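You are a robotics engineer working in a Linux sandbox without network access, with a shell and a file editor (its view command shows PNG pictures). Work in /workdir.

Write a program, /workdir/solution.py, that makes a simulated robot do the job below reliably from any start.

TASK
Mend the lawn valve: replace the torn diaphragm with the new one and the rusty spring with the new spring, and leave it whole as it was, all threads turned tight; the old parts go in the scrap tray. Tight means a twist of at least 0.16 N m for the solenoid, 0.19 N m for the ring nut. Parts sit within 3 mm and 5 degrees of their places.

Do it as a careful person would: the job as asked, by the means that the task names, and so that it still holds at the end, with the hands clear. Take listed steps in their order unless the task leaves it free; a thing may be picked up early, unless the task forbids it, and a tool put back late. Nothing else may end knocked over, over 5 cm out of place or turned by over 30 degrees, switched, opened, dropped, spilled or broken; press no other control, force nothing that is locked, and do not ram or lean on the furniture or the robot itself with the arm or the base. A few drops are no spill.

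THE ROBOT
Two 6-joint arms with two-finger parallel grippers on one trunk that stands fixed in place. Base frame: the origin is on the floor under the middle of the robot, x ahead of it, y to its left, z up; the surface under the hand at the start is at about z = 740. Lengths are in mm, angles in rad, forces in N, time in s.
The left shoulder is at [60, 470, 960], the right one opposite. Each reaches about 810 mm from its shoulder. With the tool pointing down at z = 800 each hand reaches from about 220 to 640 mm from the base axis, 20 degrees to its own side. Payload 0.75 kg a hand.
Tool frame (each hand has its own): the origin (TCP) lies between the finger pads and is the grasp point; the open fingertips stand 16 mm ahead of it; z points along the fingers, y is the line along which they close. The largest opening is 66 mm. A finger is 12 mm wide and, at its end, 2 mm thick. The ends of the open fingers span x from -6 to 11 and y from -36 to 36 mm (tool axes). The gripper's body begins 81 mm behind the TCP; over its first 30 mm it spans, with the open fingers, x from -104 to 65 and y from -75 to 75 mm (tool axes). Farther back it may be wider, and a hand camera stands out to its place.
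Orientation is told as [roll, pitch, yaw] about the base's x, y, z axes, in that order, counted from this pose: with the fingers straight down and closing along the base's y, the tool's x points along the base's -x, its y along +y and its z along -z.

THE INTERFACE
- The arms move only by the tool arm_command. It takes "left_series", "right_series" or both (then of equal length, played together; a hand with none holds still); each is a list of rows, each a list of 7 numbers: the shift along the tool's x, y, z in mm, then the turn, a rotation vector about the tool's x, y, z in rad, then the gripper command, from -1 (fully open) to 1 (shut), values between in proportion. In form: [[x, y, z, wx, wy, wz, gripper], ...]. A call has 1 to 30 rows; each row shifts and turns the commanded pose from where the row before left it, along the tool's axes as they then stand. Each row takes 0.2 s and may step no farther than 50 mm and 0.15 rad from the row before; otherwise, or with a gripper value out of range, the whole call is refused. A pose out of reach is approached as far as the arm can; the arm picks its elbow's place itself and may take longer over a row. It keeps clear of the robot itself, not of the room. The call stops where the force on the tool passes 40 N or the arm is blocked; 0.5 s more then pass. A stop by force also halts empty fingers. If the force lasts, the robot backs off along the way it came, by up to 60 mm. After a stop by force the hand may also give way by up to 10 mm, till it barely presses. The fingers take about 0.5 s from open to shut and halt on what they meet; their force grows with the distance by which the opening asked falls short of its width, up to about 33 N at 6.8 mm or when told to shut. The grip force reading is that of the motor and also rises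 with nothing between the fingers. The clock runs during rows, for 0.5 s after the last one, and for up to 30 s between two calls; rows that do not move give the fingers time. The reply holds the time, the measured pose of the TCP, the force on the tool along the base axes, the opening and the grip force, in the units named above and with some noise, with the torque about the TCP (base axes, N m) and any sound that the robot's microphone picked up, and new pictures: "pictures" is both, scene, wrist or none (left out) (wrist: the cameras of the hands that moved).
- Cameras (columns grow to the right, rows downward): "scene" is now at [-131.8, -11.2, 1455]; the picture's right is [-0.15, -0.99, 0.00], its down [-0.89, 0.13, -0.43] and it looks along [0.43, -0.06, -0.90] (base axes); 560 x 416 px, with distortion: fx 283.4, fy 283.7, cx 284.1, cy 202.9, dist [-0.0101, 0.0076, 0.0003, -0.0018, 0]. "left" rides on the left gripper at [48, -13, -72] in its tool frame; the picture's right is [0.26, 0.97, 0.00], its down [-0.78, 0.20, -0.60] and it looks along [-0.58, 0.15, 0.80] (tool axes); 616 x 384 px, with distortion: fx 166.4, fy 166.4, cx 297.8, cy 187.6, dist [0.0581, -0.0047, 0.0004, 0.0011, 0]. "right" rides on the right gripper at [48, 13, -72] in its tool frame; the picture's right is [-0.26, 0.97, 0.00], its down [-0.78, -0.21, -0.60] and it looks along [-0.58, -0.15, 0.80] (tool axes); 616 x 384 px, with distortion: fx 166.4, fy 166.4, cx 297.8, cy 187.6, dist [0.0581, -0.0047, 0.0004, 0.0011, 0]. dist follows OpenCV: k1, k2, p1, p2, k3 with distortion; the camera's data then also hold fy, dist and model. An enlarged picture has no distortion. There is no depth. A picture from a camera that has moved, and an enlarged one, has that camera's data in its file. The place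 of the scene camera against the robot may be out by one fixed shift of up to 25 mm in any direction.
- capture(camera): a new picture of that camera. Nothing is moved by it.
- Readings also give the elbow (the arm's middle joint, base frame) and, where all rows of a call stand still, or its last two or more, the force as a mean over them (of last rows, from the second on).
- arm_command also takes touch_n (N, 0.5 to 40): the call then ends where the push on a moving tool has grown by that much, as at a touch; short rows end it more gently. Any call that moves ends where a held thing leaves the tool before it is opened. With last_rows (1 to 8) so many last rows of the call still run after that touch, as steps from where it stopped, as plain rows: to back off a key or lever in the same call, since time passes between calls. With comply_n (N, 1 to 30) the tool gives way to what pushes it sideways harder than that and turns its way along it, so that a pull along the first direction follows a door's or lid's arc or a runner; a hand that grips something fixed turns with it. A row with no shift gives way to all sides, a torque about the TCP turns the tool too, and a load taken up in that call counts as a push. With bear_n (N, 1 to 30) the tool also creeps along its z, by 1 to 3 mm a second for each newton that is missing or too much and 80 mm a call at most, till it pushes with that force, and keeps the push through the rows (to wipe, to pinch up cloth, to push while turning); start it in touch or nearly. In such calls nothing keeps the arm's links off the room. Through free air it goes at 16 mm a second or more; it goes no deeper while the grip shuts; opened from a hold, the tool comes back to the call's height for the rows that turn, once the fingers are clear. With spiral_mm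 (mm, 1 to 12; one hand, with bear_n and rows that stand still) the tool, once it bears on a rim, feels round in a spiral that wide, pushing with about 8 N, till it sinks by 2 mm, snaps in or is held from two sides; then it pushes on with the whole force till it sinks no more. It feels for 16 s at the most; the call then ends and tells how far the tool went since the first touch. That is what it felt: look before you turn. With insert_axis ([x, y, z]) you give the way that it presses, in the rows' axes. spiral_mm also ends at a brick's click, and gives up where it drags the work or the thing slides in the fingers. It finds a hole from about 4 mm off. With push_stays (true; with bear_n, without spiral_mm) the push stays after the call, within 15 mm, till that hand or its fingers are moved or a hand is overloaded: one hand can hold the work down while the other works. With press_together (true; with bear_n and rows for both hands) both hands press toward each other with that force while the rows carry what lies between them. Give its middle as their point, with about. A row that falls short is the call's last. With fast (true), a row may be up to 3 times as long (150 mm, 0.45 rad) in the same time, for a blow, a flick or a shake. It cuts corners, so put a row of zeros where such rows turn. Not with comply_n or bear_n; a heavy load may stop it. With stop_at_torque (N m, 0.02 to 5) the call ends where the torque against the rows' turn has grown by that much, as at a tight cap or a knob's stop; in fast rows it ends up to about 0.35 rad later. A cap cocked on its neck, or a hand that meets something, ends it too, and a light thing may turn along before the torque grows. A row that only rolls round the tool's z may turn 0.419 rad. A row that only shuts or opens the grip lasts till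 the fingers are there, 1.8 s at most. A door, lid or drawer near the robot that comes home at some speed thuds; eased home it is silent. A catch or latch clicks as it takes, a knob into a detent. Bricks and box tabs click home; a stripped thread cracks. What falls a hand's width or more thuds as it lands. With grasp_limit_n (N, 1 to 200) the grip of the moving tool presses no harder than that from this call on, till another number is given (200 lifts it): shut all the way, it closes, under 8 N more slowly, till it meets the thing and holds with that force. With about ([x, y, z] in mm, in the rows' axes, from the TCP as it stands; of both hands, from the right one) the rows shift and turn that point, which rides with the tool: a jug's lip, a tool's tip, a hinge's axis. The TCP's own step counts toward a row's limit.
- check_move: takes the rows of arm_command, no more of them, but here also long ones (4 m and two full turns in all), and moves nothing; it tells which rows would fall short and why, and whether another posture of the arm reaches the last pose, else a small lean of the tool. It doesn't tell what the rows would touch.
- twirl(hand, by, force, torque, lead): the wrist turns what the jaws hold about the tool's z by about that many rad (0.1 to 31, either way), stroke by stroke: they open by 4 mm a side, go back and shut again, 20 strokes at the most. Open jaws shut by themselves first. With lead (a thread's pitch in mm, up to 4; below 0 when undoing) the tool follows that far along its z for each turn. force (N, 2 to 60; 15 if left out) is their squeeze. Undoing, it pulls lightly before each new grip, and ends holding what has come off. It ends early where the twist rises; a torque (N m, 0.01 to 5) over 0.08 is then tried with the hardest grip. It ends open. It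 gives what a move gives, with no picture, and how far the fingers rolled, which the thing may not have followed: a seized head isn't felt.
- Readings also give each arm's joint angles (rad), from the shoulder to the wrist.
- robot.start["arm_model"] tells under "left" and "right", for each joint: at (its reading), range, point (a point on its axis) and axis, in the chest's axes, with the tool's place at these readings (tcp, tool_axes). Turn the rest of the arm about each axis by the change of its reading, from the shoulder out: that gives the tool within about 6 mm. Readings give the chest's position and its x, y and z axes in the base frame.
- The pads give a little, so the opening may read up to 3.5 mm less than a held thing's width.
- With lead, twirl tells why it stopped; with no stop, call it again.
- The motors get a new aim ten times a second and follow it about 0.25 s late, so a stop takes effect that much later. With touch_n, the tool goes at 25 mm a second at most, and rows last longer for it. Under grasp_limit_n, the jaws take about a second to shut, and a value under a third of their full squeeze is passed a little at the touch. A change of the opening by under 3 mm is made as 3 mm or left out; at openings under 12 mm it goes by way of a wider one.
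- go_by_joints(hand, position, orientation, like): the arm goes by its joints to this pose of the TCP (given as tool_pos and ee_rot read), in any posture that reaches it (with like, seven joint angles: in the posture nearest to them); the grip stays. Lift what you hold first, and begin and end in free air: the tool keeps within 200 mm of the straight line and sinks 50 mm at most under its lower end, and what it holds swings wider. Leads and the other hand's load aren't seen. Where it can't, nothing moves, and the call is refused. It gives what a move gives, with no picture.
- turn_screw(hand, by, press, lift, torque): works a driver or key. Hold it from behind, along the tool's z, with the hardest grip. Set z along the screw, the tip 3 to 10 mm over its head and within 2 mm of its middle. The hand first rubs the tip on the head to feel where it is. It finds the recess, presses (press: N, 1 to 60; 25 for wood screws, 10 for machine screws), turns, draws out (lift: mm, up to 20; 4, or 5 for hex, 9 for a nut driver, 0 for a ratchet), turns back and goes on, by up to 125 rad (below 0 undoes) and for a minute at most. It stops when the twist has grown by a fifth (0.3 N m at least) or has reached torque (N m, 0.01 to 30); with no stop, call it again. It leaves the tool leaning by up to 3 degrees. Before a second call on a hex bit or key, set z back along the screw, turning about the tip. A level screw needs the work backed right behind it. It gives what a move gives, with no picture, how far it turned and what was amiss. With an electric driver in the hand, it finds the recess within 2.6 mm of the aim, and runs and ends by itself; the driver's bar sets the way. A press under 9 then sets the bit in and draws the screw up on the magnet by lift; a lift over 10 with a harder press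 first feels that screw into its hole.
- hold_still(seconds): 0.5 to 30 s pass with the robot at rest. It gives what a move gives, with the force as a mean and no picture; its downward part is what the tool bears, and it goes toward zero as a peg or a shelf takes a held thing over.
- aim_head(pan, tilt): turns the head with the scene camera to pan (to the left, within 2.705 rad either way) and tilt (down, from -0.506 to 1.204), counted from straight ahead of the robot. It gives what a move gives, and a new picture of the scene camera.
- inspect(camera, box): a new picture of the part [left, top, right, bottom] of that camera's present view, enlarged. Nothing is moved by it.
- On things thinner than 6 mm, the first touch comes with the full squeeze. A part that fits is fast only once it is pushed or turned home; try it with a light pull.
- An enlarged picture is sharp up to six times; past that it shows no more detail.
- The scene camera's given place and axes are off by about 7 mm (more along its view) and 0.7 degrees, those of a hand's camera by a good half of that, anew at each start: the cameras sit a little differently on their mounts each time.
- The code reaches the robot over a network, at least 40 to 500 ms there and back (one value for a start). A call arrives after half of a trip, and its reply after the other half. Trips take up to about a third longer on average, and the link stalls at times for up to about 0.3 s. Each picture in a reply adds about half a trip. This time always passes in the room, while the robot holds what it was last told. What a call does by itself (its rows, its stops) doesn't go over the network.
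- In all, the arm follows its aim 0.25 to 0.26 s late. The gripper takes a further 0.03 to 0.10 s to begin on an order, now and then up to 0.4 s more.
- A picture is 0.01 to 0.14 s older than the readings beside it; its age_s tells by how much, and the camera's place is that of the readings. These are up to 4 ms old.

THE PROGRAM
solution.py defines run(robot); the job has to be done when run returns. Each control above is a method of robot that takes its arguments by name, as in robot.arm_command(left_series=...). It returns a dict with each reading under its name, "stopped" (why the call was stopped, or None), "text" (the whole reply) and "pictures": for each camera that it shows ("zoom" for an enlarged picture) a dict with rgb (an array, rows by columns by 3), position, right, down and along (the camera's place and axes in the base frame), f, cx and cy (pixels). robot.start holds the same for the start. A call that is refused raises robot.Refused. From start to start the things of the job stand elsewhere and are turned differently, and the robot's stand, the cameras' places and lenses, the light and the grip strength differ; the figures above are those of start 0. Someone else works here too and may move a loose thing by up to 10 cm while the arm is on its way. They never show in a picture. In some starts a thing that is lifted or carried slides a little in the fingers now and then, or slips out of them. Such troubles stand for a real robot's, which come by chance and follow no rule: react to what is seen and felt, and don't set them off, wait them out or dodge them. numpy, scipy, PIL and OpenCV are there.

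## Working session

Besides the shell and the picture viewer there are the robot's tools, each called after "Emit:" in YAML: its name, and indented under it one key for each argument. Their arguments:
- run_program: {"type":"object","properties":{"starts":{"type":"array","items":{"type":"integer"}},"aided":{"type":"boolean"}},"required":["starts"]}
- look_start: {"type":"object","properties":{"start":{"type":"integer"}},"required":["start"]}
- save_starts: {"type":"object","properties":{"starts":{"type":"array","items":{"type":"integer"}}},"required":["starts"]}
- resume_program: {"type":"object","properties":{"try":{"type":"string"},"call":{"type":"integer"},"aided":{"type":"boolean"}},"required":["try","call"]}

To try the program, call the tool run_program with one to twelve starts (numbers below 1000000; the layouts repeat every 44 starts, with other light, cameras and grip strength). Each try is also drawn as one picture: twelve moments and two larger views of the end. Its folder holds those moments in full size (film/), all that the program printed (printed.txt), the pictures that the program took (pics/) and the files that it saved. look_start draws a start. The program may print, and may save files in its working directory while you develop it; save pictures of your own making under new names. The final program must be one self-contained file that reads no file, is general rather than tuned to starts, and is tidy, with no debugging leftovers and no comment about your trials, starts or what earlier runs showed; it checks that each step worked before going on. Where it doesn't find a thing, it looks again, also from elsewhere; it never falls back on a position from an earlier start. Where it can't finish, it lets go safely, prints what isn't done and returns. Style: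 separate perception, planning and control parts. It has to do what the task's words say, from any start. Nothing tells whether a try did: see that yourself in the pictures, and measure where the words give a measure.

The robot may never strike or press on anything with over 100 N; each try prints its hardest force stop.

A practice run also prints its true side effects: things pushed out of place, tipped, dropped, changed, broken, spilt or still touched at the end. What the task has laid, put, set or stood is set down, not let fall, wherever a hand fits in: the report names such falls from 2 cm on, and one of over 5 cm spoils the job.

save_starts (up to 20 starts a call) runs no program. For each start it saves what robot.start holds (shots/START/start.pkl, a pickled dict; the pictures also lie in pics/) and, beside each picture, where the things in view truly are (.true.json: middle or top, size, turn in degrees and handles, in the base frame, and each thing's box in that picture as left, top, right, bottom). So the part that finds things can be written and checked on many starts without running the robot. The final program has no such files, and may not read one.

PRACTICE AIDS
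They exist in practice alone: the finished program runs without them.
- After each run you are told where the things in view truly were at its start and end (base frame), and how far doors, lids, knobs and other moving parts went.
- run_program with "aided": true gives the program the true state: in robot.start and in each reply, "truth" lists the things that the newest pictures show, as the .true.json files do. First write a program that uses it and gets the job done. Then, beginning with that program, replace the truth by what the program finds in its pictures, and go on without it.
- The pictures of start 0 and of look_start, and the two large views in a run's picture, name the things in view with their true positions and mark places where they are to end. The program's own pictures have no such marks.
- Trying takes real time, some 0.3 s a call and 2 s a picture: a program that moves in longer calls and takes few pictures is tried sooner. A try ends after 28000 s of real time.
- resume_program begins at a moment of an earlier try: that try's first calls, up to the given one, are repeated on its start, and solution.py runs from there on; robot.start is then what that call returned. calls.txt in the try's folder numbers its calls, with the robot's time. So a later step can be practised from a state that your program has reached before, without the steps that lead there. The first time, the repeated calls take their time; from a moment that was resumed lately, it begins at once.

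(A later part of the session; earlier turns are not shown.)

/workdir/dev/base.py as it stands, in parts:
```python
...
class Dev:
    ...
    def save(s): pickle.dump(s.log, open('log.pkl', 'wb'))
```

Emit:
run_program:
  starts: [300,301,302,303,304,305,306,307,308,309,310,311]
  aided: false

```text
start 300: the program ran to its end; ended at 633 s after 586 calls; force stops 0; side effects: none; picture: runs/051_start300/film.png
truly, at the start (base frame, mm): lawn valve body middle [481.0, 78.0, 775.0], turned -45.0 degrees; new diaphragm middle [545.0, 256.0, 750.0], turned -104.0 degrees; new spring middle [327.0, 289.0, 751.0], turned -73.0 degrees; valve bonnet middle [481.0, 78.0, 823.0], turned -45.0 degrees; solenoid middle [481.0, 78.0, 856.0], turned -45.0 degrees; ring nut middle [481.0, 78.0, 810.0], turned -45.0 degrees; scrap top [403.0, -339.0, 744.0], turned -86.0 degrees; diffuser middle [310.0, -150.0, 752.0], turned -79.0 degrees; scrap tray middle [403.0, -339.0, 754.0], turned -86.0 degrees; valve spares board middle [435.0, 318.0, 744.0], turned -87.0 degrees
truly, at the end (base frame, mm): lawn valve body middle [481.0, 78.0, 775.0], turned -45.0 degrees; new spring middle [482.0, 78.0, 815.0], turned 6.0 degrees; valve bonnet middle [482.0, 78.0, 823.0], turned -47.0 degrees; solenoid middle [482.0, 78.0, 856.0], turned -47.0 degrees; ring nut middle [481.0, 78.0, 810.0], turned 55.0 degrees; torn diaphragm middle [383.0, -306.0, 754.0], turned 174.0 degrees; rusty spring middle [392.0, -370.0, 755.0], turned 171.0 degrees; scrap top [401.0, -336.0, 744.0], turned -86.0 degrees; scrap tray middle [401.0, -336.0, 754.0], turned -86.0 degrees; diffuser middle [510.0, -470.0, 752.0], turned -4.0 degrees; valve spares board middle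 [435.0, 318.0, 744.0], turned -87.0 degrees; carbon mini cartridge middle [630.0, -510.0, 783.0], turned 10.0 degrees; diffuser middle [310.0, -150.0, 752.0], turned -79.0 degrees
The valve is mended and the old parts are in the scrap tray.

start 301: the program ran to its end; ended at 731 s after 633 calls; force stops 0; side effects: none; picture: runs/051_start301/film.png
truly, at the start (base frame, mm): lawn valve body middle [447.0, 24.0, 775.0], turned -76.0 degrees; new diaphragm middle [301.0, 373.0, 758.0], turned -37.0 degrees; new spring middle [512.0, 476.0, 751.0], turned 164.0 degrees; valve bonnet middle [447.0, 24.0, 823.0], turned -76.0 degrees; solenoid middle [447.0, 24.0, 856.0], turned -76.0 degrees; ring nut middle [447.0, 24.0, 810.0], turned -76.0 degrees; scrap top [417.0, -231.0, 744.0], turned -101.0 degrees; diffuser middle [310.0, -50.0, 752.0], turned -79.0 degrees; scrap tray middle [417.0, -231.0, 754.0], turned -101.0 degrees; valve spares board middle [337.0, 374.0, 744.0], turned -108.0 degrees; diffuser middle [510.0, -370.0, 752.0], turned -4.0 degrees; leaflet middle [755.0, 77.0, 873.0], turned -89.0 degrees
truly, at the end (base frame, mm): lawn valve body middle [431.0, 43.0, 775.0], turned -76.0 degrees; new diaphragm middle [431.0, 43.0, 809.0], turned -2.0 degrees; valve bonnet middle [431.0, 44.0, 823.0], turned -69.0 degrees; solenoid middle [431.0, 44.0, 856.0], turned -69.0 degrees; ring nut middle [431.0, 43.0, 810.0], turned -60.0 degrees; torn diaphragm middle [400.0, -195.0, 754.0], turned -179.0 degrees; rusty spring middle [407.0, -254.0, 755.0], turned 174.0 degrees; scrap top [418.0, -231.0, 744.0], turned -102.0 degrees; valve spares board middle [337.0, 374.0, 744.0], turned -108.0 degrees; diffuser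 middle [510.0, -370.0, 752.0], turned -4.0 degrees; scrap tray middle [418.0, -231.0, 754.0], turned -102.0 degrees; carbon mini cartridge middle [630.0, -410.0, 783.0], turned 10.0 degrees
The valve is mended and the old parts are in the scrap tray.

start 302: the program ran to its end; ended at 631 s after 587 calls; force stops 0; side effects: none; picture: runs/051_start302/film.png
truly, at the start (base frame, mm): lawn valve body middle [436.0, 87.0, 775.0], turned -54.0 degrees; new diaphragm middle [394.0, 292.0, 758.0], turned -95.0 degrees; new spring middle [517.0, 333.0, 751.0], turned 85.0 degrees; valve bonnet middle [436.0, 87.0, 823.0], turned -54.0 degrees; solenoid middle [436.0, 87.0, 856.0], turned -54.0 degrees; ring nut middle [436.0, 87.0, 810.0], turned -54.0 degrees; scrap top [381.0, -309.0, 744.0], turned -55.0 degrees; diffuser middle [260.0, -150.0, 752.0], turned -79.0 degrees; scrap tray middle [381.0, -309.0, 754.0], turned -55.0 degrees; valve spares board middle [380.0, 352.0, 744.0], turned -85.0 degrees; leaflet middle [689.0, 1.0, 873.0], turned -98.0 degrees
truly, at the end (base frame, mm): lawn valve body middle [436.0, 87.0, 775.0], turned -54.0 degrees; new diaphragm middle [437.0, 88.0, 809.0], turned -27.0 degrees; valve bonnet middle [436.0, 87.0, 823.0], turned -52.0 degrees; solenoid middle [436.0, 87.0, 856.0], turned -52.0 degrees; ring nut middle [436.0, 87.0, 810.0], turned 47.0 degrees; torn diaphragm middle [391.0, -336.0, 754.0], turned 171.0 degrees; rusty spring middle [355.0, -286.0, 755.0], turned 173.0 degrees; scrap top [382.0, -307.0, 744.0], turned -55.0 degrees; diffuser middle [460.0, -470.0, 752.0], turned -4.0 degrees; valve spares board middle [380.0, 352.0, 744.0], turned -85.0 degrees; scrap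 tray middle [382.0, -307.0, 754.0], turned -55.0 degrees; carbon mini cartridge middle [580.0, -510.0, 783.0], turned 10.0 degrees; diffuser middle [260.0, -150.0, 752.0], turned -79.0 degrees
The valve is mended and the old parts are in the scrap tray.

start 303: the program ran to its end; ended at 783 s after 573 calls; force stops 0; side effects: none; picture: runs/051_start303/film.png
truly, at the start (base frame, mm): lawn valve body middle [286.0, 91.0, 775.0], turned -131.0 degrees; new diaphragm middle [432.0, 434.0, 754.0], turned 29.0 degrees; new spring middle [354.0, 347.0, 760.0], turned -9.0 degrees; valve bonnet middle [286.0, 91.0, 823.0], turned -131.0 degrees; solenoid middle [286.0, 91.0, 856.0], turned -131.0 degrees; ring nut middle [286.0, 91.0, 810.0], turned -131.0 degrees; scrap top [328.0, -267.0, 744.0], turned -116.0 degrees; diffuser middle [210.0, -100.0, 752.0], turned -79.0 degrees; scrap tray middle [328.0, -267.0, 754.0], turned -116.0 degrees; leaflet middle [637.0, 42.0, 873.0], turned -110.0 degrees; valve spares board middle [335.0, 425.0, 744.0], turned -118.0 degrees; diffuser middle [410.0, -420.0, 752.0], turned -4.0 degrees
truly, at the end (base frame, mm): lawn valve body middle [286.0, 91.0, 775.0], turned -131.0 degrees; valve bonnet middle [286.0, 91.0, 823.0], turned -129.0 degrees; solenoid middle [286.0, 91.0, 856.0], turned -129.0 degrees; ring nut middle [286.0, 91.0, 810.0], turned -12.0 degrees; torn diaphragm middle [346.0, -250.0, 753.0], turned -19.0 degrees; rusty spring middle [312.0, -294.0, 755.0], turned -114.0 degrees; scrap top [332.0, -267.0, 744.0], turned -116.0 degrees; valve spares board middle [335.0, 425.0, 744.0], turned -118.0 degrees; diffuser middle [410.0, -420.0, 752.0], turned -4.0 degrees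; carbon mini cartridge middle [530.0, -460.0, 783.0], turned 10.0 degrees; scrap tray middle [332.0, -267.0, 754.0], turned -116.0 degrees; diffuser middle [210.0, -100.0, 752.0], turned -79.0 degrees
The valve is mended and the old parts are in the scrap tray.

start 304: the program ran to its end; ended at 712 s after 523 calls; force stops 0; side effects: none; picture: runs/051_start304/film.png
truly, at the start (base frame, mm): lawn valve body middle [349.0, 203.0, 775.0], turned -88.0 degrees; new diaphragm middle [317.0, 504.0, 758.0], turned -14.0 degrees; new spring middle [446.0, 468.0, 751.0], turned 6.0 degrees; valve bonnet middle [349.0, 203.0, 823.0], turned -88.0 degrees; solenoid middle [349.0, 203.0, 856.0], turned -88.0 degrees; ring nut middle [349.0, 203.0, 810.0], turned -88.0 degrees; scrap top [316.0, -183.0, 744.0], turned -68.0 degrees; diffuser middle [260.0, 0.0, 752.0], turned -79.0 degrees; scrap tray middle [316.0, -183.0, 754.0], turned -68.0 degrees; valve spares board middle [289.0, 477.0, 744.0], turned -72.0 degrees; diffuser middle [460.0, -320.0, 752.0], turned -4.0 degrees; leaflet middle [714.0, 165.0, 873.0], turned -86.0 degrees
truly, at the end (base frame, mm): lawn valve body middle [349.0, 204.0, 775.0], turned -88.0 degrees; new diaphragm middle [349.0, 204.0, 809.0], turned -26.0 degrees; new spring middle [349.0, 205.0, 815.0], turned 8.0 degrees; valve bonnet middle [349.0, 204.0, 823.0], turned -85.0 degrees; solenoid middle [349.0, 204.0, 856.0], turned -85.0 degrees; ring nut middle [349.0, 204.0, 810.0], turned 22.0 degrees; torn diaphragm middle [290.0, -149.0, 754.0], turned -75.0 degrees; rusty spring middle [319.0, -209.0, 755.0], turned -114.0 degrees; scrap top [318.0, -176.0, 744.0], turned -68.0 degrees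; valve spares board middle [289.0, 477.0, 744.0], turned -72.0 degrees; diffuser middle [460.0, -320.0, 752.0], turned -4.0 degrees; carbon mini cartridge middle [580.0, -360.0, 783.0], turned 10.0 degrees; scrap tray middle [318.0, -176.0, 754.0], turned -68.0 degrees
The valve is mended and the old parts are in the scrap tray.

start 305: the program ran to its end; ended at 666 s after 615 calls; force stops 0; side effects: none; picture: runs/051_start305/film.png
truly, at the start (base frame, mm): lawn valve body middle [445.0, 47.0, 775.0], turned -109.0 degrees; new diaphragm middle [366.0, 384.0, 758.0], turned -80.0 degrees; new spring middle [317.0, 293.0, 760.0], turned 30.0 degrees; valve bonnet middle [445.0, 47.0, 823.0], turned -109.0 degrees; solenoid middle [445.0, 47.0, 856.0], turned -109.0 degrees; ring nut middle [445.0, 47.0, 810.0], turned -109.0 degrees; scrap top [272.0, -255.0, 744.0], turned -99.0 degrees; diffuser middle [260.0, -100.0, 752.0], turned -79.0 degrees; scrap tray middle [272.0, -255.0, 754.0], turned -99.0 degrees; valve spares board middle [333.0, 376.0, 744.0], turned -100.0 degrees; leaflet middle [706.0, 31.0, 873.0], turned -78.0 degrees; diffuser middle [460.0, -420.0, 752.0], turned -4.0 degrees
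truly, at the end (base frame, mm): lawn valve body middle [445.0, 48.0, 775.0], turned -109.0 degrees; new spring middle [445.0, 48.0, 815.0], turned 57.0 degrees; valve bonnet middle [445.0, 48.0, 823.0], turned -108.0 degrees; solenoid middle [445.0, 48.0, 856.0], turned -108.0 degrees; ring nut middle [445.0, 48.0, 810.0], turned 11.0 degrees; torn diaphragm middle [264.0, -222.0, 754.0], turned -106.0 degrees; rusty spring middle [256.0, -284.0, 755.0], turned -151.0 degrees; scrap top [271.0, -254.0, 744.0], turned -99.0 degrees; valve spares board middle [333.0, 376.0, 744.0], turned -100.0 degrees; diffuser middle [460.0, -420.0, 752.0], turned -4.0 degrees; scrap tray middle [271.0, -254.0, 754.0], turned -99.0 degrees; carbon mini cartridge middle [580.0, -460.0, 783.0], turned 10.0 degrees; diffuser middle [260.0, -100.0, 752.0], turned -79.0 degrees
Trying again: the left hand did not get within [ 1.3 -0.9  1.5] mm of its place.
The valve is mended and the old parts are in the scrap tray.

start 306: the program ran to its end; ended at 761 s after 549 calls; force stops 0; side effects: none; picture: runs/051_start306/film.png
truly, at the start (base frame, mm): lawn valve body middle [311.0, 101.0, 775.0], turned -134.0 degrees; new diaphragm middle [252.0, 375.0, 758.0], turned 10.0 degrees; new spring middle [317.0, 242.0, 760.0], turned 13.0 degrees; valve bonnet middle [311.0, 101.0, 823.0], turned -134.0 degrees; solenoid middle [311.0, 101.0, 856.0], turned -134.0 degrees; ring nut middle [311.0, 101.0, 810.0], turned -134.0 degrees; scrap top [378.0, -275.0, 744.0], turned -112.0 degrees; diffuser middle [210.0, -150.0, 752.0], turned -79.0 degrees; scrap tray middle [378.0, -275.0, 754.0], turned -112.0 degrees; leaflet middle [672.0, 5.0, 873.0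], turned -73.0 degrees; valve spares board middle [309.0, 323.0, 744.0], turned -91.0 degrees; diffuser middle [410.0, -470.0, 752.0], turned -4.0 degrees
truly, at the end (base frame, mm): lawn valve body middle [311.0, 101.0, 775.0], turned -134.0 degrees; new diaphragm middle [311.0, 101.0, 809.0], turned 34.0 degrees; new spring middle [311.0, 100.0, 815.0], turned 12.0 degrees; valve bonnet middle [311.0, 101.0, 823.0], turned -131.0 degrees; solenoid middle [311.0, 101.0, 856.0], turned -131.0 degrees; ring nut middle [311.0, 101.0, 810.0], turned -12.0 degrees; torn diaphragm middle [379.0, -242.0, 754.0], turned 125.0 degrees; rusty spring middle [357.0, -300.0, 755.0], turned -153.0 degrees; scrap top [379.0, -274.0, 744.0], turned -112.0 degrees; diffuser middle [410.0, -470.0, 752.0], turned -4.0 degrees; valve spares board middle [309.0, 323.0, 744.0], turned -91.0 degrees; carbon mini cartridge middle [530.0, -510.0, 783.0], turned 10.0 degrees; scrap tray middle [379.0, -274.0, 754.0], turned -112.0 degrees; diffuser middle [210.0, -150.0, 752.0], turned -79.0 degrees
The valve is mended and the old parts are in the scrap tray.

start 307: the program ran to its end; ended at 758 s after 642 calls; force stops 0; side effects: none; picture: runs/051_start307/film.png
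truly, at the start (base frame, mm): lawn valve body middle [435.0, -9.0, 775.0], turned -114.0 degrees; new diaphragm middle [463.0, 148.0, 750.0], turned 155.0 degrees; new spring middle [547.0, 402.0, 751.0], turned -123.0 degrees; valve bonnet middle [435.0, -9.0, 823.0], turned -114.0 degrees; solenoid middle [435.0, -9.0, 856.0], turned -114.0 degrees; ring nut middle [435.0, -9.0, 810.0], turned -114.0 degrees; scrap top [378.0, -384.0, 744.0], turned -90.0 degrees; diffuser middle [360.0, -200.0, 752.0], turned -79.0 degrees; scrap tray middle [378.0, -384.0, 754.0], turned -90.0 degrees; valve spares board middle [470.0, 280.0, 744.0], turned -90.0 degrees
truly, at the end (base frame, mm): lawn valve body middle [412.0, -36.0, 775.0], turned -115.0 degrees; new spring middle [413.0, -36.0, 815.0], turned 99.0 degrees; valve bonnet middle [412.0, -36.0, 823.0], turned -107.0 degrees; solenoid middle [412.0, -36.0, 856.0], turned -107.0 degrees; ring nut middle [412.0, -36.0, 810.0], turned 8.0 degrees; torn diaphragm middle [366.0, -358.0, 754.0], turned -95.0 degrees; rusty spring middle [370.0, -422.0, 755.0], turned -64.0 degrees; scrap top [379.0, -384.0, 744.0], turned -90.0 degrees; scrap tray middle [379.0, -384.0, 754.0], turned -90.0 degrees; diffuser middle [560.0, -520.0, 752.0], turned -4.0 degrees; valve spares board middle [470.0, 280.0, 744.0], turned -90.0 degrees; diffuser middle [360.0, -200.0, 752.0], turned -79.0 degrees; carbon mini cartridge middle [680.0, -560.0, 783.0], turned 10.0 degrees
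The valve is mended and the old parts are in the scrap tray.

start 308: the program ran to its end; ended at 684 s after 574 calls; force stops 0; side effects: none; picture: runs/051_start308/film.png
truly, at the start (base frame, mm): lawn valve body middle [305.0, -13.0, 775.0], turned -59.0 degrees; new diaphragm middle [427.0, 162.0, 750.0], turned 12.0 degrees; new spring middle [284.0, 215.0, 760.0], turned -118.0 degrees; valve bonnet middle [305.0, -13.0, 823.0], turned -59.0 degrees; solenoid middle [305.0, -13.0, 856.0], turned -59.0 degrees; ring nut middle [305.0, -13.0, 810.0], turned -59.0 degrees; scrap top [379.0, -317.0, 744.0], turned -100.0 degrees; scrap tray middle [379.0, -317.0, 754.0], turned -100.0 degrees; diffuser middle [210.0, -200.0, 752.0], turned -79.0 degrees; valve spares board middle [304.0, 281.0, 744.0], turned -77.0 degrees; leaflet middle [667.0, -93.0, 873.0], turned -90.0 degrees; diffuser middle [410.0, -520.0, 752.0], turned -4.0 degrees
truly, at the end (base frame, mm): lawn valve body middle [305.0, -13.0, 775.0], turned -59.0 degrees; new spring middle [304.0, -12.0, 815.0], turned 140.0 degrees; valve bonnet middle [305.0, -12.0, 823.0], turned -66.0 degrees; solenoid middle [305.0, -12.0, 856.0], turned -66.0 degrees; ring nut middle [305.0, -13.0, 810.0], turned 42.0 degrees; torn diaphragm middle [365.0, -280.0, 753.0], turned 16.0 degrees; rusty spring middle [368.0, -347.0, 755.0], turned 38.0 degrees; scrap top [381.0, -311.0, 744.0], turned -100.0 degrees; diffuser middle [410.0, -520.0, 752.0], turned -4.0 degrees; valve spares board middle [304.0, 281.0, 744.0], turned -77.0 degrees; scrap tray middle [381.0, -311.0, 754.0], turned -100.0 degrees; carbon mini cartridge middle [530.0, -560.0, 783.0], turned 10.0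 degrees; diffuser middle [210.0, -200.0, 752.0], turned -79.0 degrees
The valve is mended and the old parts are in the scrap tray.

start 309: the program ran to its end; ended at 669 s after 614 calls; force stops 0; side effects: none; picture: runs/051_start309/film.png
truly, at the start (base frame, mm): lawn valve body middle [462.0, 32.0, 775.0], turned -113.0 degrees; new diaphragm middle [529.0, 254.0, 758.0], turned -5.0 degrees; new spring middle [375.0, 265.0, 751.0], turned -139.0 degrees; valve bonnet middle [462.0, 32.0, 823.0], turned -113.0 degrees; solenoid middle [462.0, 32.0, 856.0], turned -113.0 degrees; ring nut middle [462.0, 32.0, 810.0], turned -113.0 degrees; scrap top [493.0, -335.0, 744.0], turned -101.0 degrees; diffuser middle [360.0, -150.0, 752.0], turned -79.0 degrees; valve spares board middle [470.0, 330.0, 744.0], turned -90.0 degrees; scrap tray middle [493.0, -335.0, 754.0], turned -101.0 degrees
truly, at the end (base frame, mm): lawn valve body middle [440.0, 56.0, 775.0], turned -112.0 degrees; new diaphragm middle [440.0, 55.0, 809.0], turned 2.0 degrees; new spring middle [440.0, 55.0, 815.0], turned -129.0 degrees; valve bonnet middle [440.0, 56.0, 823.0], turned -114.0 degrees; solenoid middle [440.0, 56.0, 856.0], turned -114.0 degrees; ring nut middle [440.0, 56.0, 810.0], turned -28.0 degrees; torn diaphragm middle [481.0, -304.0, 754.0], turned -91.0 degrees; rusty spring middle [483.0, -367.0, 755.0], turned -171.0 degrees; scrap top [494.0, -335.0, 744.0], turned -101.0 degrees; valve spares board middle [470.0, 330.0, 744.0], turned -90.0 degrees; scrap tray middle [494.0, -335.0, 754.0], turned -101.0 degrees; diffuser middle [560.0, -470.0, 752.0], turned -4.0 degrees; diffuser middle [360.0, -150.0, 752.0], turned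 -79.0 degrees; carbon mini cartridge middle [680.0, -510.0, 783.0], turned 10.0 degrees
The valve is mended and the old parts are in the scrap tray.

start 310: the program ran to its end; ended at 722 s after 577 calls; force stops 0; side effects: none; picture: runs/051_start310/film.png
truly, at the start (base frame, mm): lawn valve body middle [473.0, 95.0, 775.0], turned -94.0 degrees; new diaphragm middle [308.0, 468.0, 750.0], turned -89.0 degrees; new spring middle [420.0, 295.0, 760.0], turned -155.0 degrees; valve bonnet middle [473.0, 95.0, 823.0], turned -94.0 degrees; solenoid middle [473.0, 95.0, 856.0], turned -94.0 degrees; ring nut middle [473.0, 95.0, 810.0], turned -94.0 degrees; scrap top [375.0, -191.0, 744.0], turned -123.0 degrees; diffuser middle [310.0, -50.0, 752.0], turned -79.0 degrees; scrap tray middle [375.0, -191.0, 754.0], turned -123.0 degrees; valve spares board middle [382.0, 376.0, 744.0], turned -102.0 degrees
truly, at the end (base frame, mm): lawn valve body middle [473.0, 96.0, 775.0], turned -95.0 degrees; new diaphragm middle [473.0, 96.0, 809.0], turned -89.0 degrees; new spring middle [472.0, 96.0, 815.0], turned -140.0 degrees; valve bonnet middle [473.0, 96.0, 823.0], turned -100.0 degrees; solenoid middle [473.0, 96.0, 856.0], turned -100.0 degrees; ring nut middle [473.0, 96.0, 810.0], turned 2.0 degrees; torn diaphragm middle [386.0, -163.0, 753.0], turned -163.0 degrees; rusty spring middle [350.0, -214.0, 755.0], turned -167.0 degrees; scrap top [375.0, -190.0, 744.0], turned -123.0 degrees; valve spares board middle [382.0, 376.0, 744.0], turned -102.0 degrees; diffuser middle [510.0, -370.0, 752.0], turned -4.0 degrees; scrap tray middle [375.0, -190.0, 754.0], turned -123.0 degrees; carbon mini cartridge middle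 [630.0, -410.0, 783.0], turned 10.0 degrees
The valve is mended and the old parts are in the scrap tray.

start 311: the program ran to its end; ended at 806 s after 642 calls; force stops 0; side effects: none; picture: runs/051_start311/film.png
truly, at the start (base frame, mm): lawn valve body middle [316.0, 8.0, 775.0], turned -75.0 degrees; new diaphragm middle [196.0, 267.0, 757.0], turned 123.0 degrees; new spring middle [238.0, 366.0, 760.0], turned -33.0 degrees; valve bonnet middle [316.0, 8.0, 823.0], turned -75.0 degrees; solenoid middle [316.0, 8.0, 856.0], turned -75.0 degrees; ring nut middle [316.0, 8.0, 810.0], turned -75.0 degrees; scrap top [275.0, -297.0, 744.0], turned -68.0 degrees; valve spares board middle [265.0, 288.0, 744.0], turned -100.0 degrees; diffuser middle [210.0, -150.0, 752.0], turned -79.0 degrees; scrap tray middle [275.0, -297.0, 754.0], turned -68.0 degrees; leaflet middle [639.0, 5.0, 873.0], turned -93.0 degrees; diffuser middle [410.0, -470.0, 752.0], turned -4.0 degrees
truly, at the end (base frame, mm): lawn valve body middle [316.0, 8.0, 775.0], turned -75.0 degrees; new spring middle [316.0, 8.0, 815.0], turned 157.0 degrees; valve bonnet middle [316.0, 8.0, 823.0], turned -86.0 degrees; solenoid middle [316.0, 8.0, 856.0], turned -86.0 degrees; ring nut middle [316.0, 8.0, 810.0], turned -12.0 degrees; torn diaphragm middle [250.0, -270.0, 754.0], turned -88.0 degrees; rusty spring middle [277.0, -326.0, 755.0], turned -121.0 degrees; scrap top [276.0, -296.0, 744.0], turned -68.0 degrees; diffuser middle [410.0, -470.0, 752.0], turned -4.0 degrees; scrap tray middle [276.0, -296.0, 754.0], turned -68.0 degrees; carbon mini cartridge middle [530.0, -510.0, 783.0], turned 10.0 degrees; valve spares board middle [265.0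, 288.0, 744.0], turned -100.0 degrees; diffuser middle [210.0, -150.0, 752.0], turned -79.0 degrees
Trying again: the left hand did not get within [ 0.5  0.2 -5.5] mm of its place.
The valve is mended and the old parts are in the scrap tray.
```

```bash
cd /workdir; ls runs/051_start301 | head; wc -l runs/051_start301/calls.txt; tail -75 runs/051_start301/calls.txt | cut -c1-220
```

```text
calls.txt
film
film.png
pics
printed.txt
solution.py
633 runs/051_start301/calls.txt
559 635.7 s arm_command
560 636.7 s arm_command
561 641.2 s arm_command
562 642.4 s arm_command
563 643.7 s arm_command
564 646.3 s arm_command
565 646.4 s inspect
566 648.2 s arm_command
567 649.5 s arm_command
568 650.3 s arm_command
569 651.4 s arm_command
570 652.3 s arm_command
571 653.1 s arm_command
572 654.1 s arm_command
573 655.0 s arm_command
574 655.8 s arm_command
575 657.7 s arm_command
576 658.8 s arm_command
577 664.4 s arm_command
578 665.8 s arm_command
579 667.4 s arm_command
580 670.0 s arm_command
581 670.1 s inspect
582 671.8 s arm_command
583 673.2 s arm_command
584 674.1 s arm_command
585 675.1 s arm_command
586 676.0 s arm_command
587 677.4 s arm_command
588 678.4 s arm_command
589 680.9 s arm_command
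590 681.7 s arm_command
591 682.5 s arm_command
592 683.4 s arm_command
593 684.2 s arm_command
594 685.1 s arm_command
595 685.9 s arm_command
596 686.7 s arm_command
597 687.5 s arm_command
598 693.1 s arm_command
599 694.0 s arm_command
600 694.8 s arm_command
601 695.6 s arm_command
602 696.5 s arm_command
603 697.9 s arm_command
604 699.6 s arm_command
605 700.5 s go_by_joints
606 705.1 s arm_command
607 705.3 s inspect
608 706.2 s arm_command
609 706.4 s inspect
610 707.5 s arm_command
611 708.3 s arm_command
612 709.3 s arm_command
613 710.1 s arm_command
614 711.5 s arm_command
615 712.4 s arm_command
616 713.2 s arm_command
617 714.1 s arm_command
618 714.9 s arm_command
619 715.7 s arm_command
620 716.6 s arm_command
621 717.4 s arm_command
622 718.8 s arm_command
623 719.6 s arm_command
624 720.5 s arm_command
625 721.3 s arm_command
626 722.7 s arm_command
627 723.9 s arm_command
628 725.2 s arm_command
629 725.3 s inspect
630 725.5 s inspect
631 727.4 s arm_command
632 727.5 s inspect
633 731.0 s arm_command
```

View /workdir/runs/051_start301/film.png

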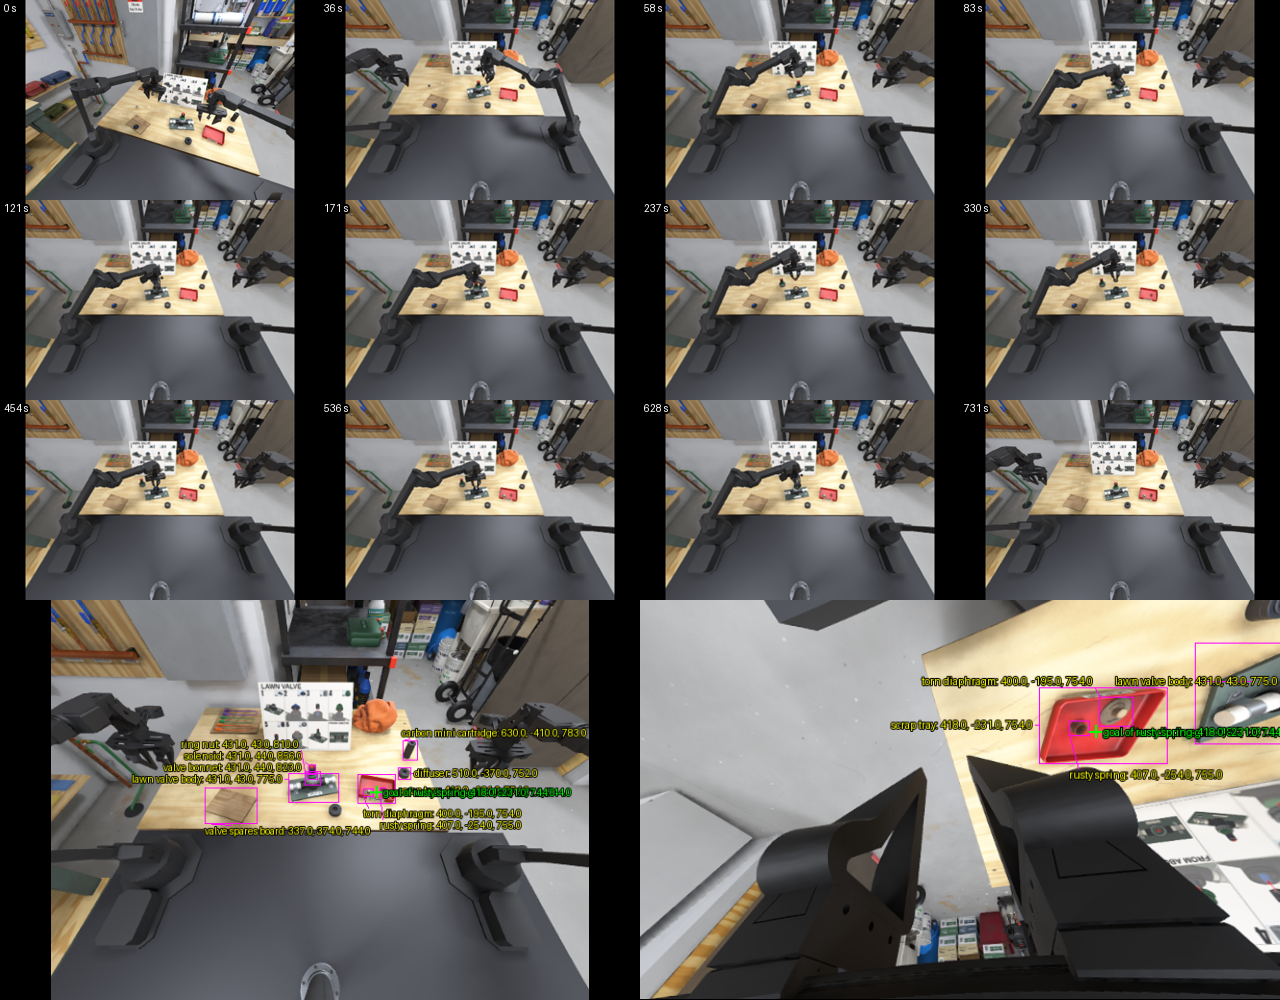

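```bash
cd /workdir; ls runs/051_start303/pics | wc -l; ls runs/051_start303/pics | grep png | tr '\n' ' ' | cut -c1-2500; ls runs/051_start303/film; cat mont.py
```

```text
220
000_left.png 000_right.png 000_scene.png 003_scene.png 004_zoom.png 009_zoom.png 010_zoom.png 012_left.png 014_left.png 017_left.png 024_zoom.png 025_zoom.png 027_right.png 029_right.png 032_right.png 035_scene.png 036_zoom.png 037_zoom.png 038_zoom.png 039_scene.png 040_zoom.png 041_zoom.png 042_zoom.png 043_zoom.png 044_scene.png 045_zoom.png 046_zoom.png 047_zoom.png 048_zoom.png 052_zoom.png 055_zoom.png 058_zoom.png 063_zoom.png 065_zoom.png 080_zoom.png 096_zoom.png 113_zoom.png 126_zoom.png 128_zoom.png 150_zoom.png 155_zoom.png 172_zoom.png 175_zoom.png 183_zoom.png 188_zoom.png 209_zoom.png 211_zoom.png 215_zoom.png 217_zoom.png 227_zoom.png 231_right.png 235_zoom.png 251_right.png 252_zoom.png 256_zoom.png 259_zoom.png 266_zoom.png 272_zoom.png 294_zoom.png 297_zoom.png 304_zoom.png 306_zoom.png 311_zoom.png 313_zoom.png 336_zoom.png 339_right.png 343_zoom.png 360_right.png 361_zoom.png 369_zoom.png 371_zoom.png 375_zoom.png 377_zoom.png 382_zoom.png 384_zoom.png 396_zoom.png 398_zoom.png 399_zoom.png 402_zoom.png 412_zoom.png 413_zoom.png 415_zoom.png 422_zoom.png 425_zoom.png 442_zoom.png 444_zoom.png 445_zoom.png 447_zoom.png 460_zoom.png 461_zoom.png 463_zoom.png 470_zoom.png 472_zoom.png 486_zoom.png 488_zoom.png 489_zoom.png 491_zoom.png 505_zoom.png 506_zoom.png 508_zoom.png 511_zoom.png 513_zoom.png 533_zoom.png 550_zoom.png 568_zoom.png 592_zoom.png 594_zoom.png 619_zoom.png 620_zoom.png 622_zoom.png 
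00_0s.png
01_40s.png
02_66s.png
03_93s.png
04_134s.png
05_186s.png
06_262s.png
07_362s.png
08_499s.png
09_586s.png
10_684s.png
11_783s.png
import sys
from PIL import Image
def mont(files,out,cols=2,scale=1.0):
    ims=[Image.open(f).convert('RGB') if isinstance(f,str) else Image.fromarray(f) for f in files]
    ims=[i.resize((int(i.width*scale),int(i.height*scale)),Image.LANCZOS) for i in ims]
    w=max(i.width for i in ims);h=max(i.height for i in ims)
    rows=(len(ims)+cols-1)//cols
    M=Image.new('RGB',(w*cols,h*rows))
    for k,i in enumerate(ims): M.paste(i,((k%cols)*w,(k//cols)*h))
    M.save(out)
if __name__=='__main__':
    mont(sys.argv[4:],sys.argv[1],int(sys.argv[2]),float(sys.argv[3]))
```

```bash
cd /workdir && cat > dev/checkpics.py <<'EOF'
import sys, glob, os
from PIL import Image, ImageDraw
pre=sys.argv[1]
rows=[]
for d in sorted(glob.glob(f'runs/{pre}_start*')):
    ns=sorted(int(os.path.basename(f)[:-9]) for f in glob.glob(d+'/pics/*_zoom.png'))
    s=set(ns)
    tr=[n+1 for n in ns if n>250 and n+1 in s and n+3 in s and n+2 not in s and n-1 not in s and n-2 not in s]
    rows.append((d,tr))
    print(d,tr)
W,H=200,130
cols=max(len(t) for _,t in rows)
half=(len(rows)+1)//2
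M=Image.new('RGB',(W*min(cols,4)*2,H*half))
for k,(d,tr) in enumerate(rows):
    for j,n in enumerate(tr[-4:]):
        im=Image.open(f'{d}/pics/{n:03d}_zoom.png').convert('RGB'); im.thumbnail((W,H),Image.LANCZOS)
        ImageDraw.Draw(im).text((2,2),f'{d.split("start")[1]}/{n}',fill=(255,255,0))
        M.paste(im,(((k//half)*min(cols,4)+j)*W,(k%half)*H))
M.save(f'view/check_{pre}.png')
EOF
python3 dev/checkpics.py 051
```

```text
runs/051_start300 [405, 461, 508]
runs/051_start301 [450, 526, 570, 680]
runs/051_start302 [417, 468, 533, 632]
runs/051_start303 [413, 461, 506, 620]
runs/051_start304 [387, 424, 473, 569]
runs/051_start305 [429, 485, 540, 562, 659]
runs/051_start306 [397, 458, 508, 596]
runs/051_start307 [434, 576, 689]
runs/051_start308 [415, 473, 510, 621]
runs/051_start309 [466, 514, 660]
runs/051_start310 [427, 494, 532, 624]
runs/051_start311 [417, 491, 517, 568, 690]
```

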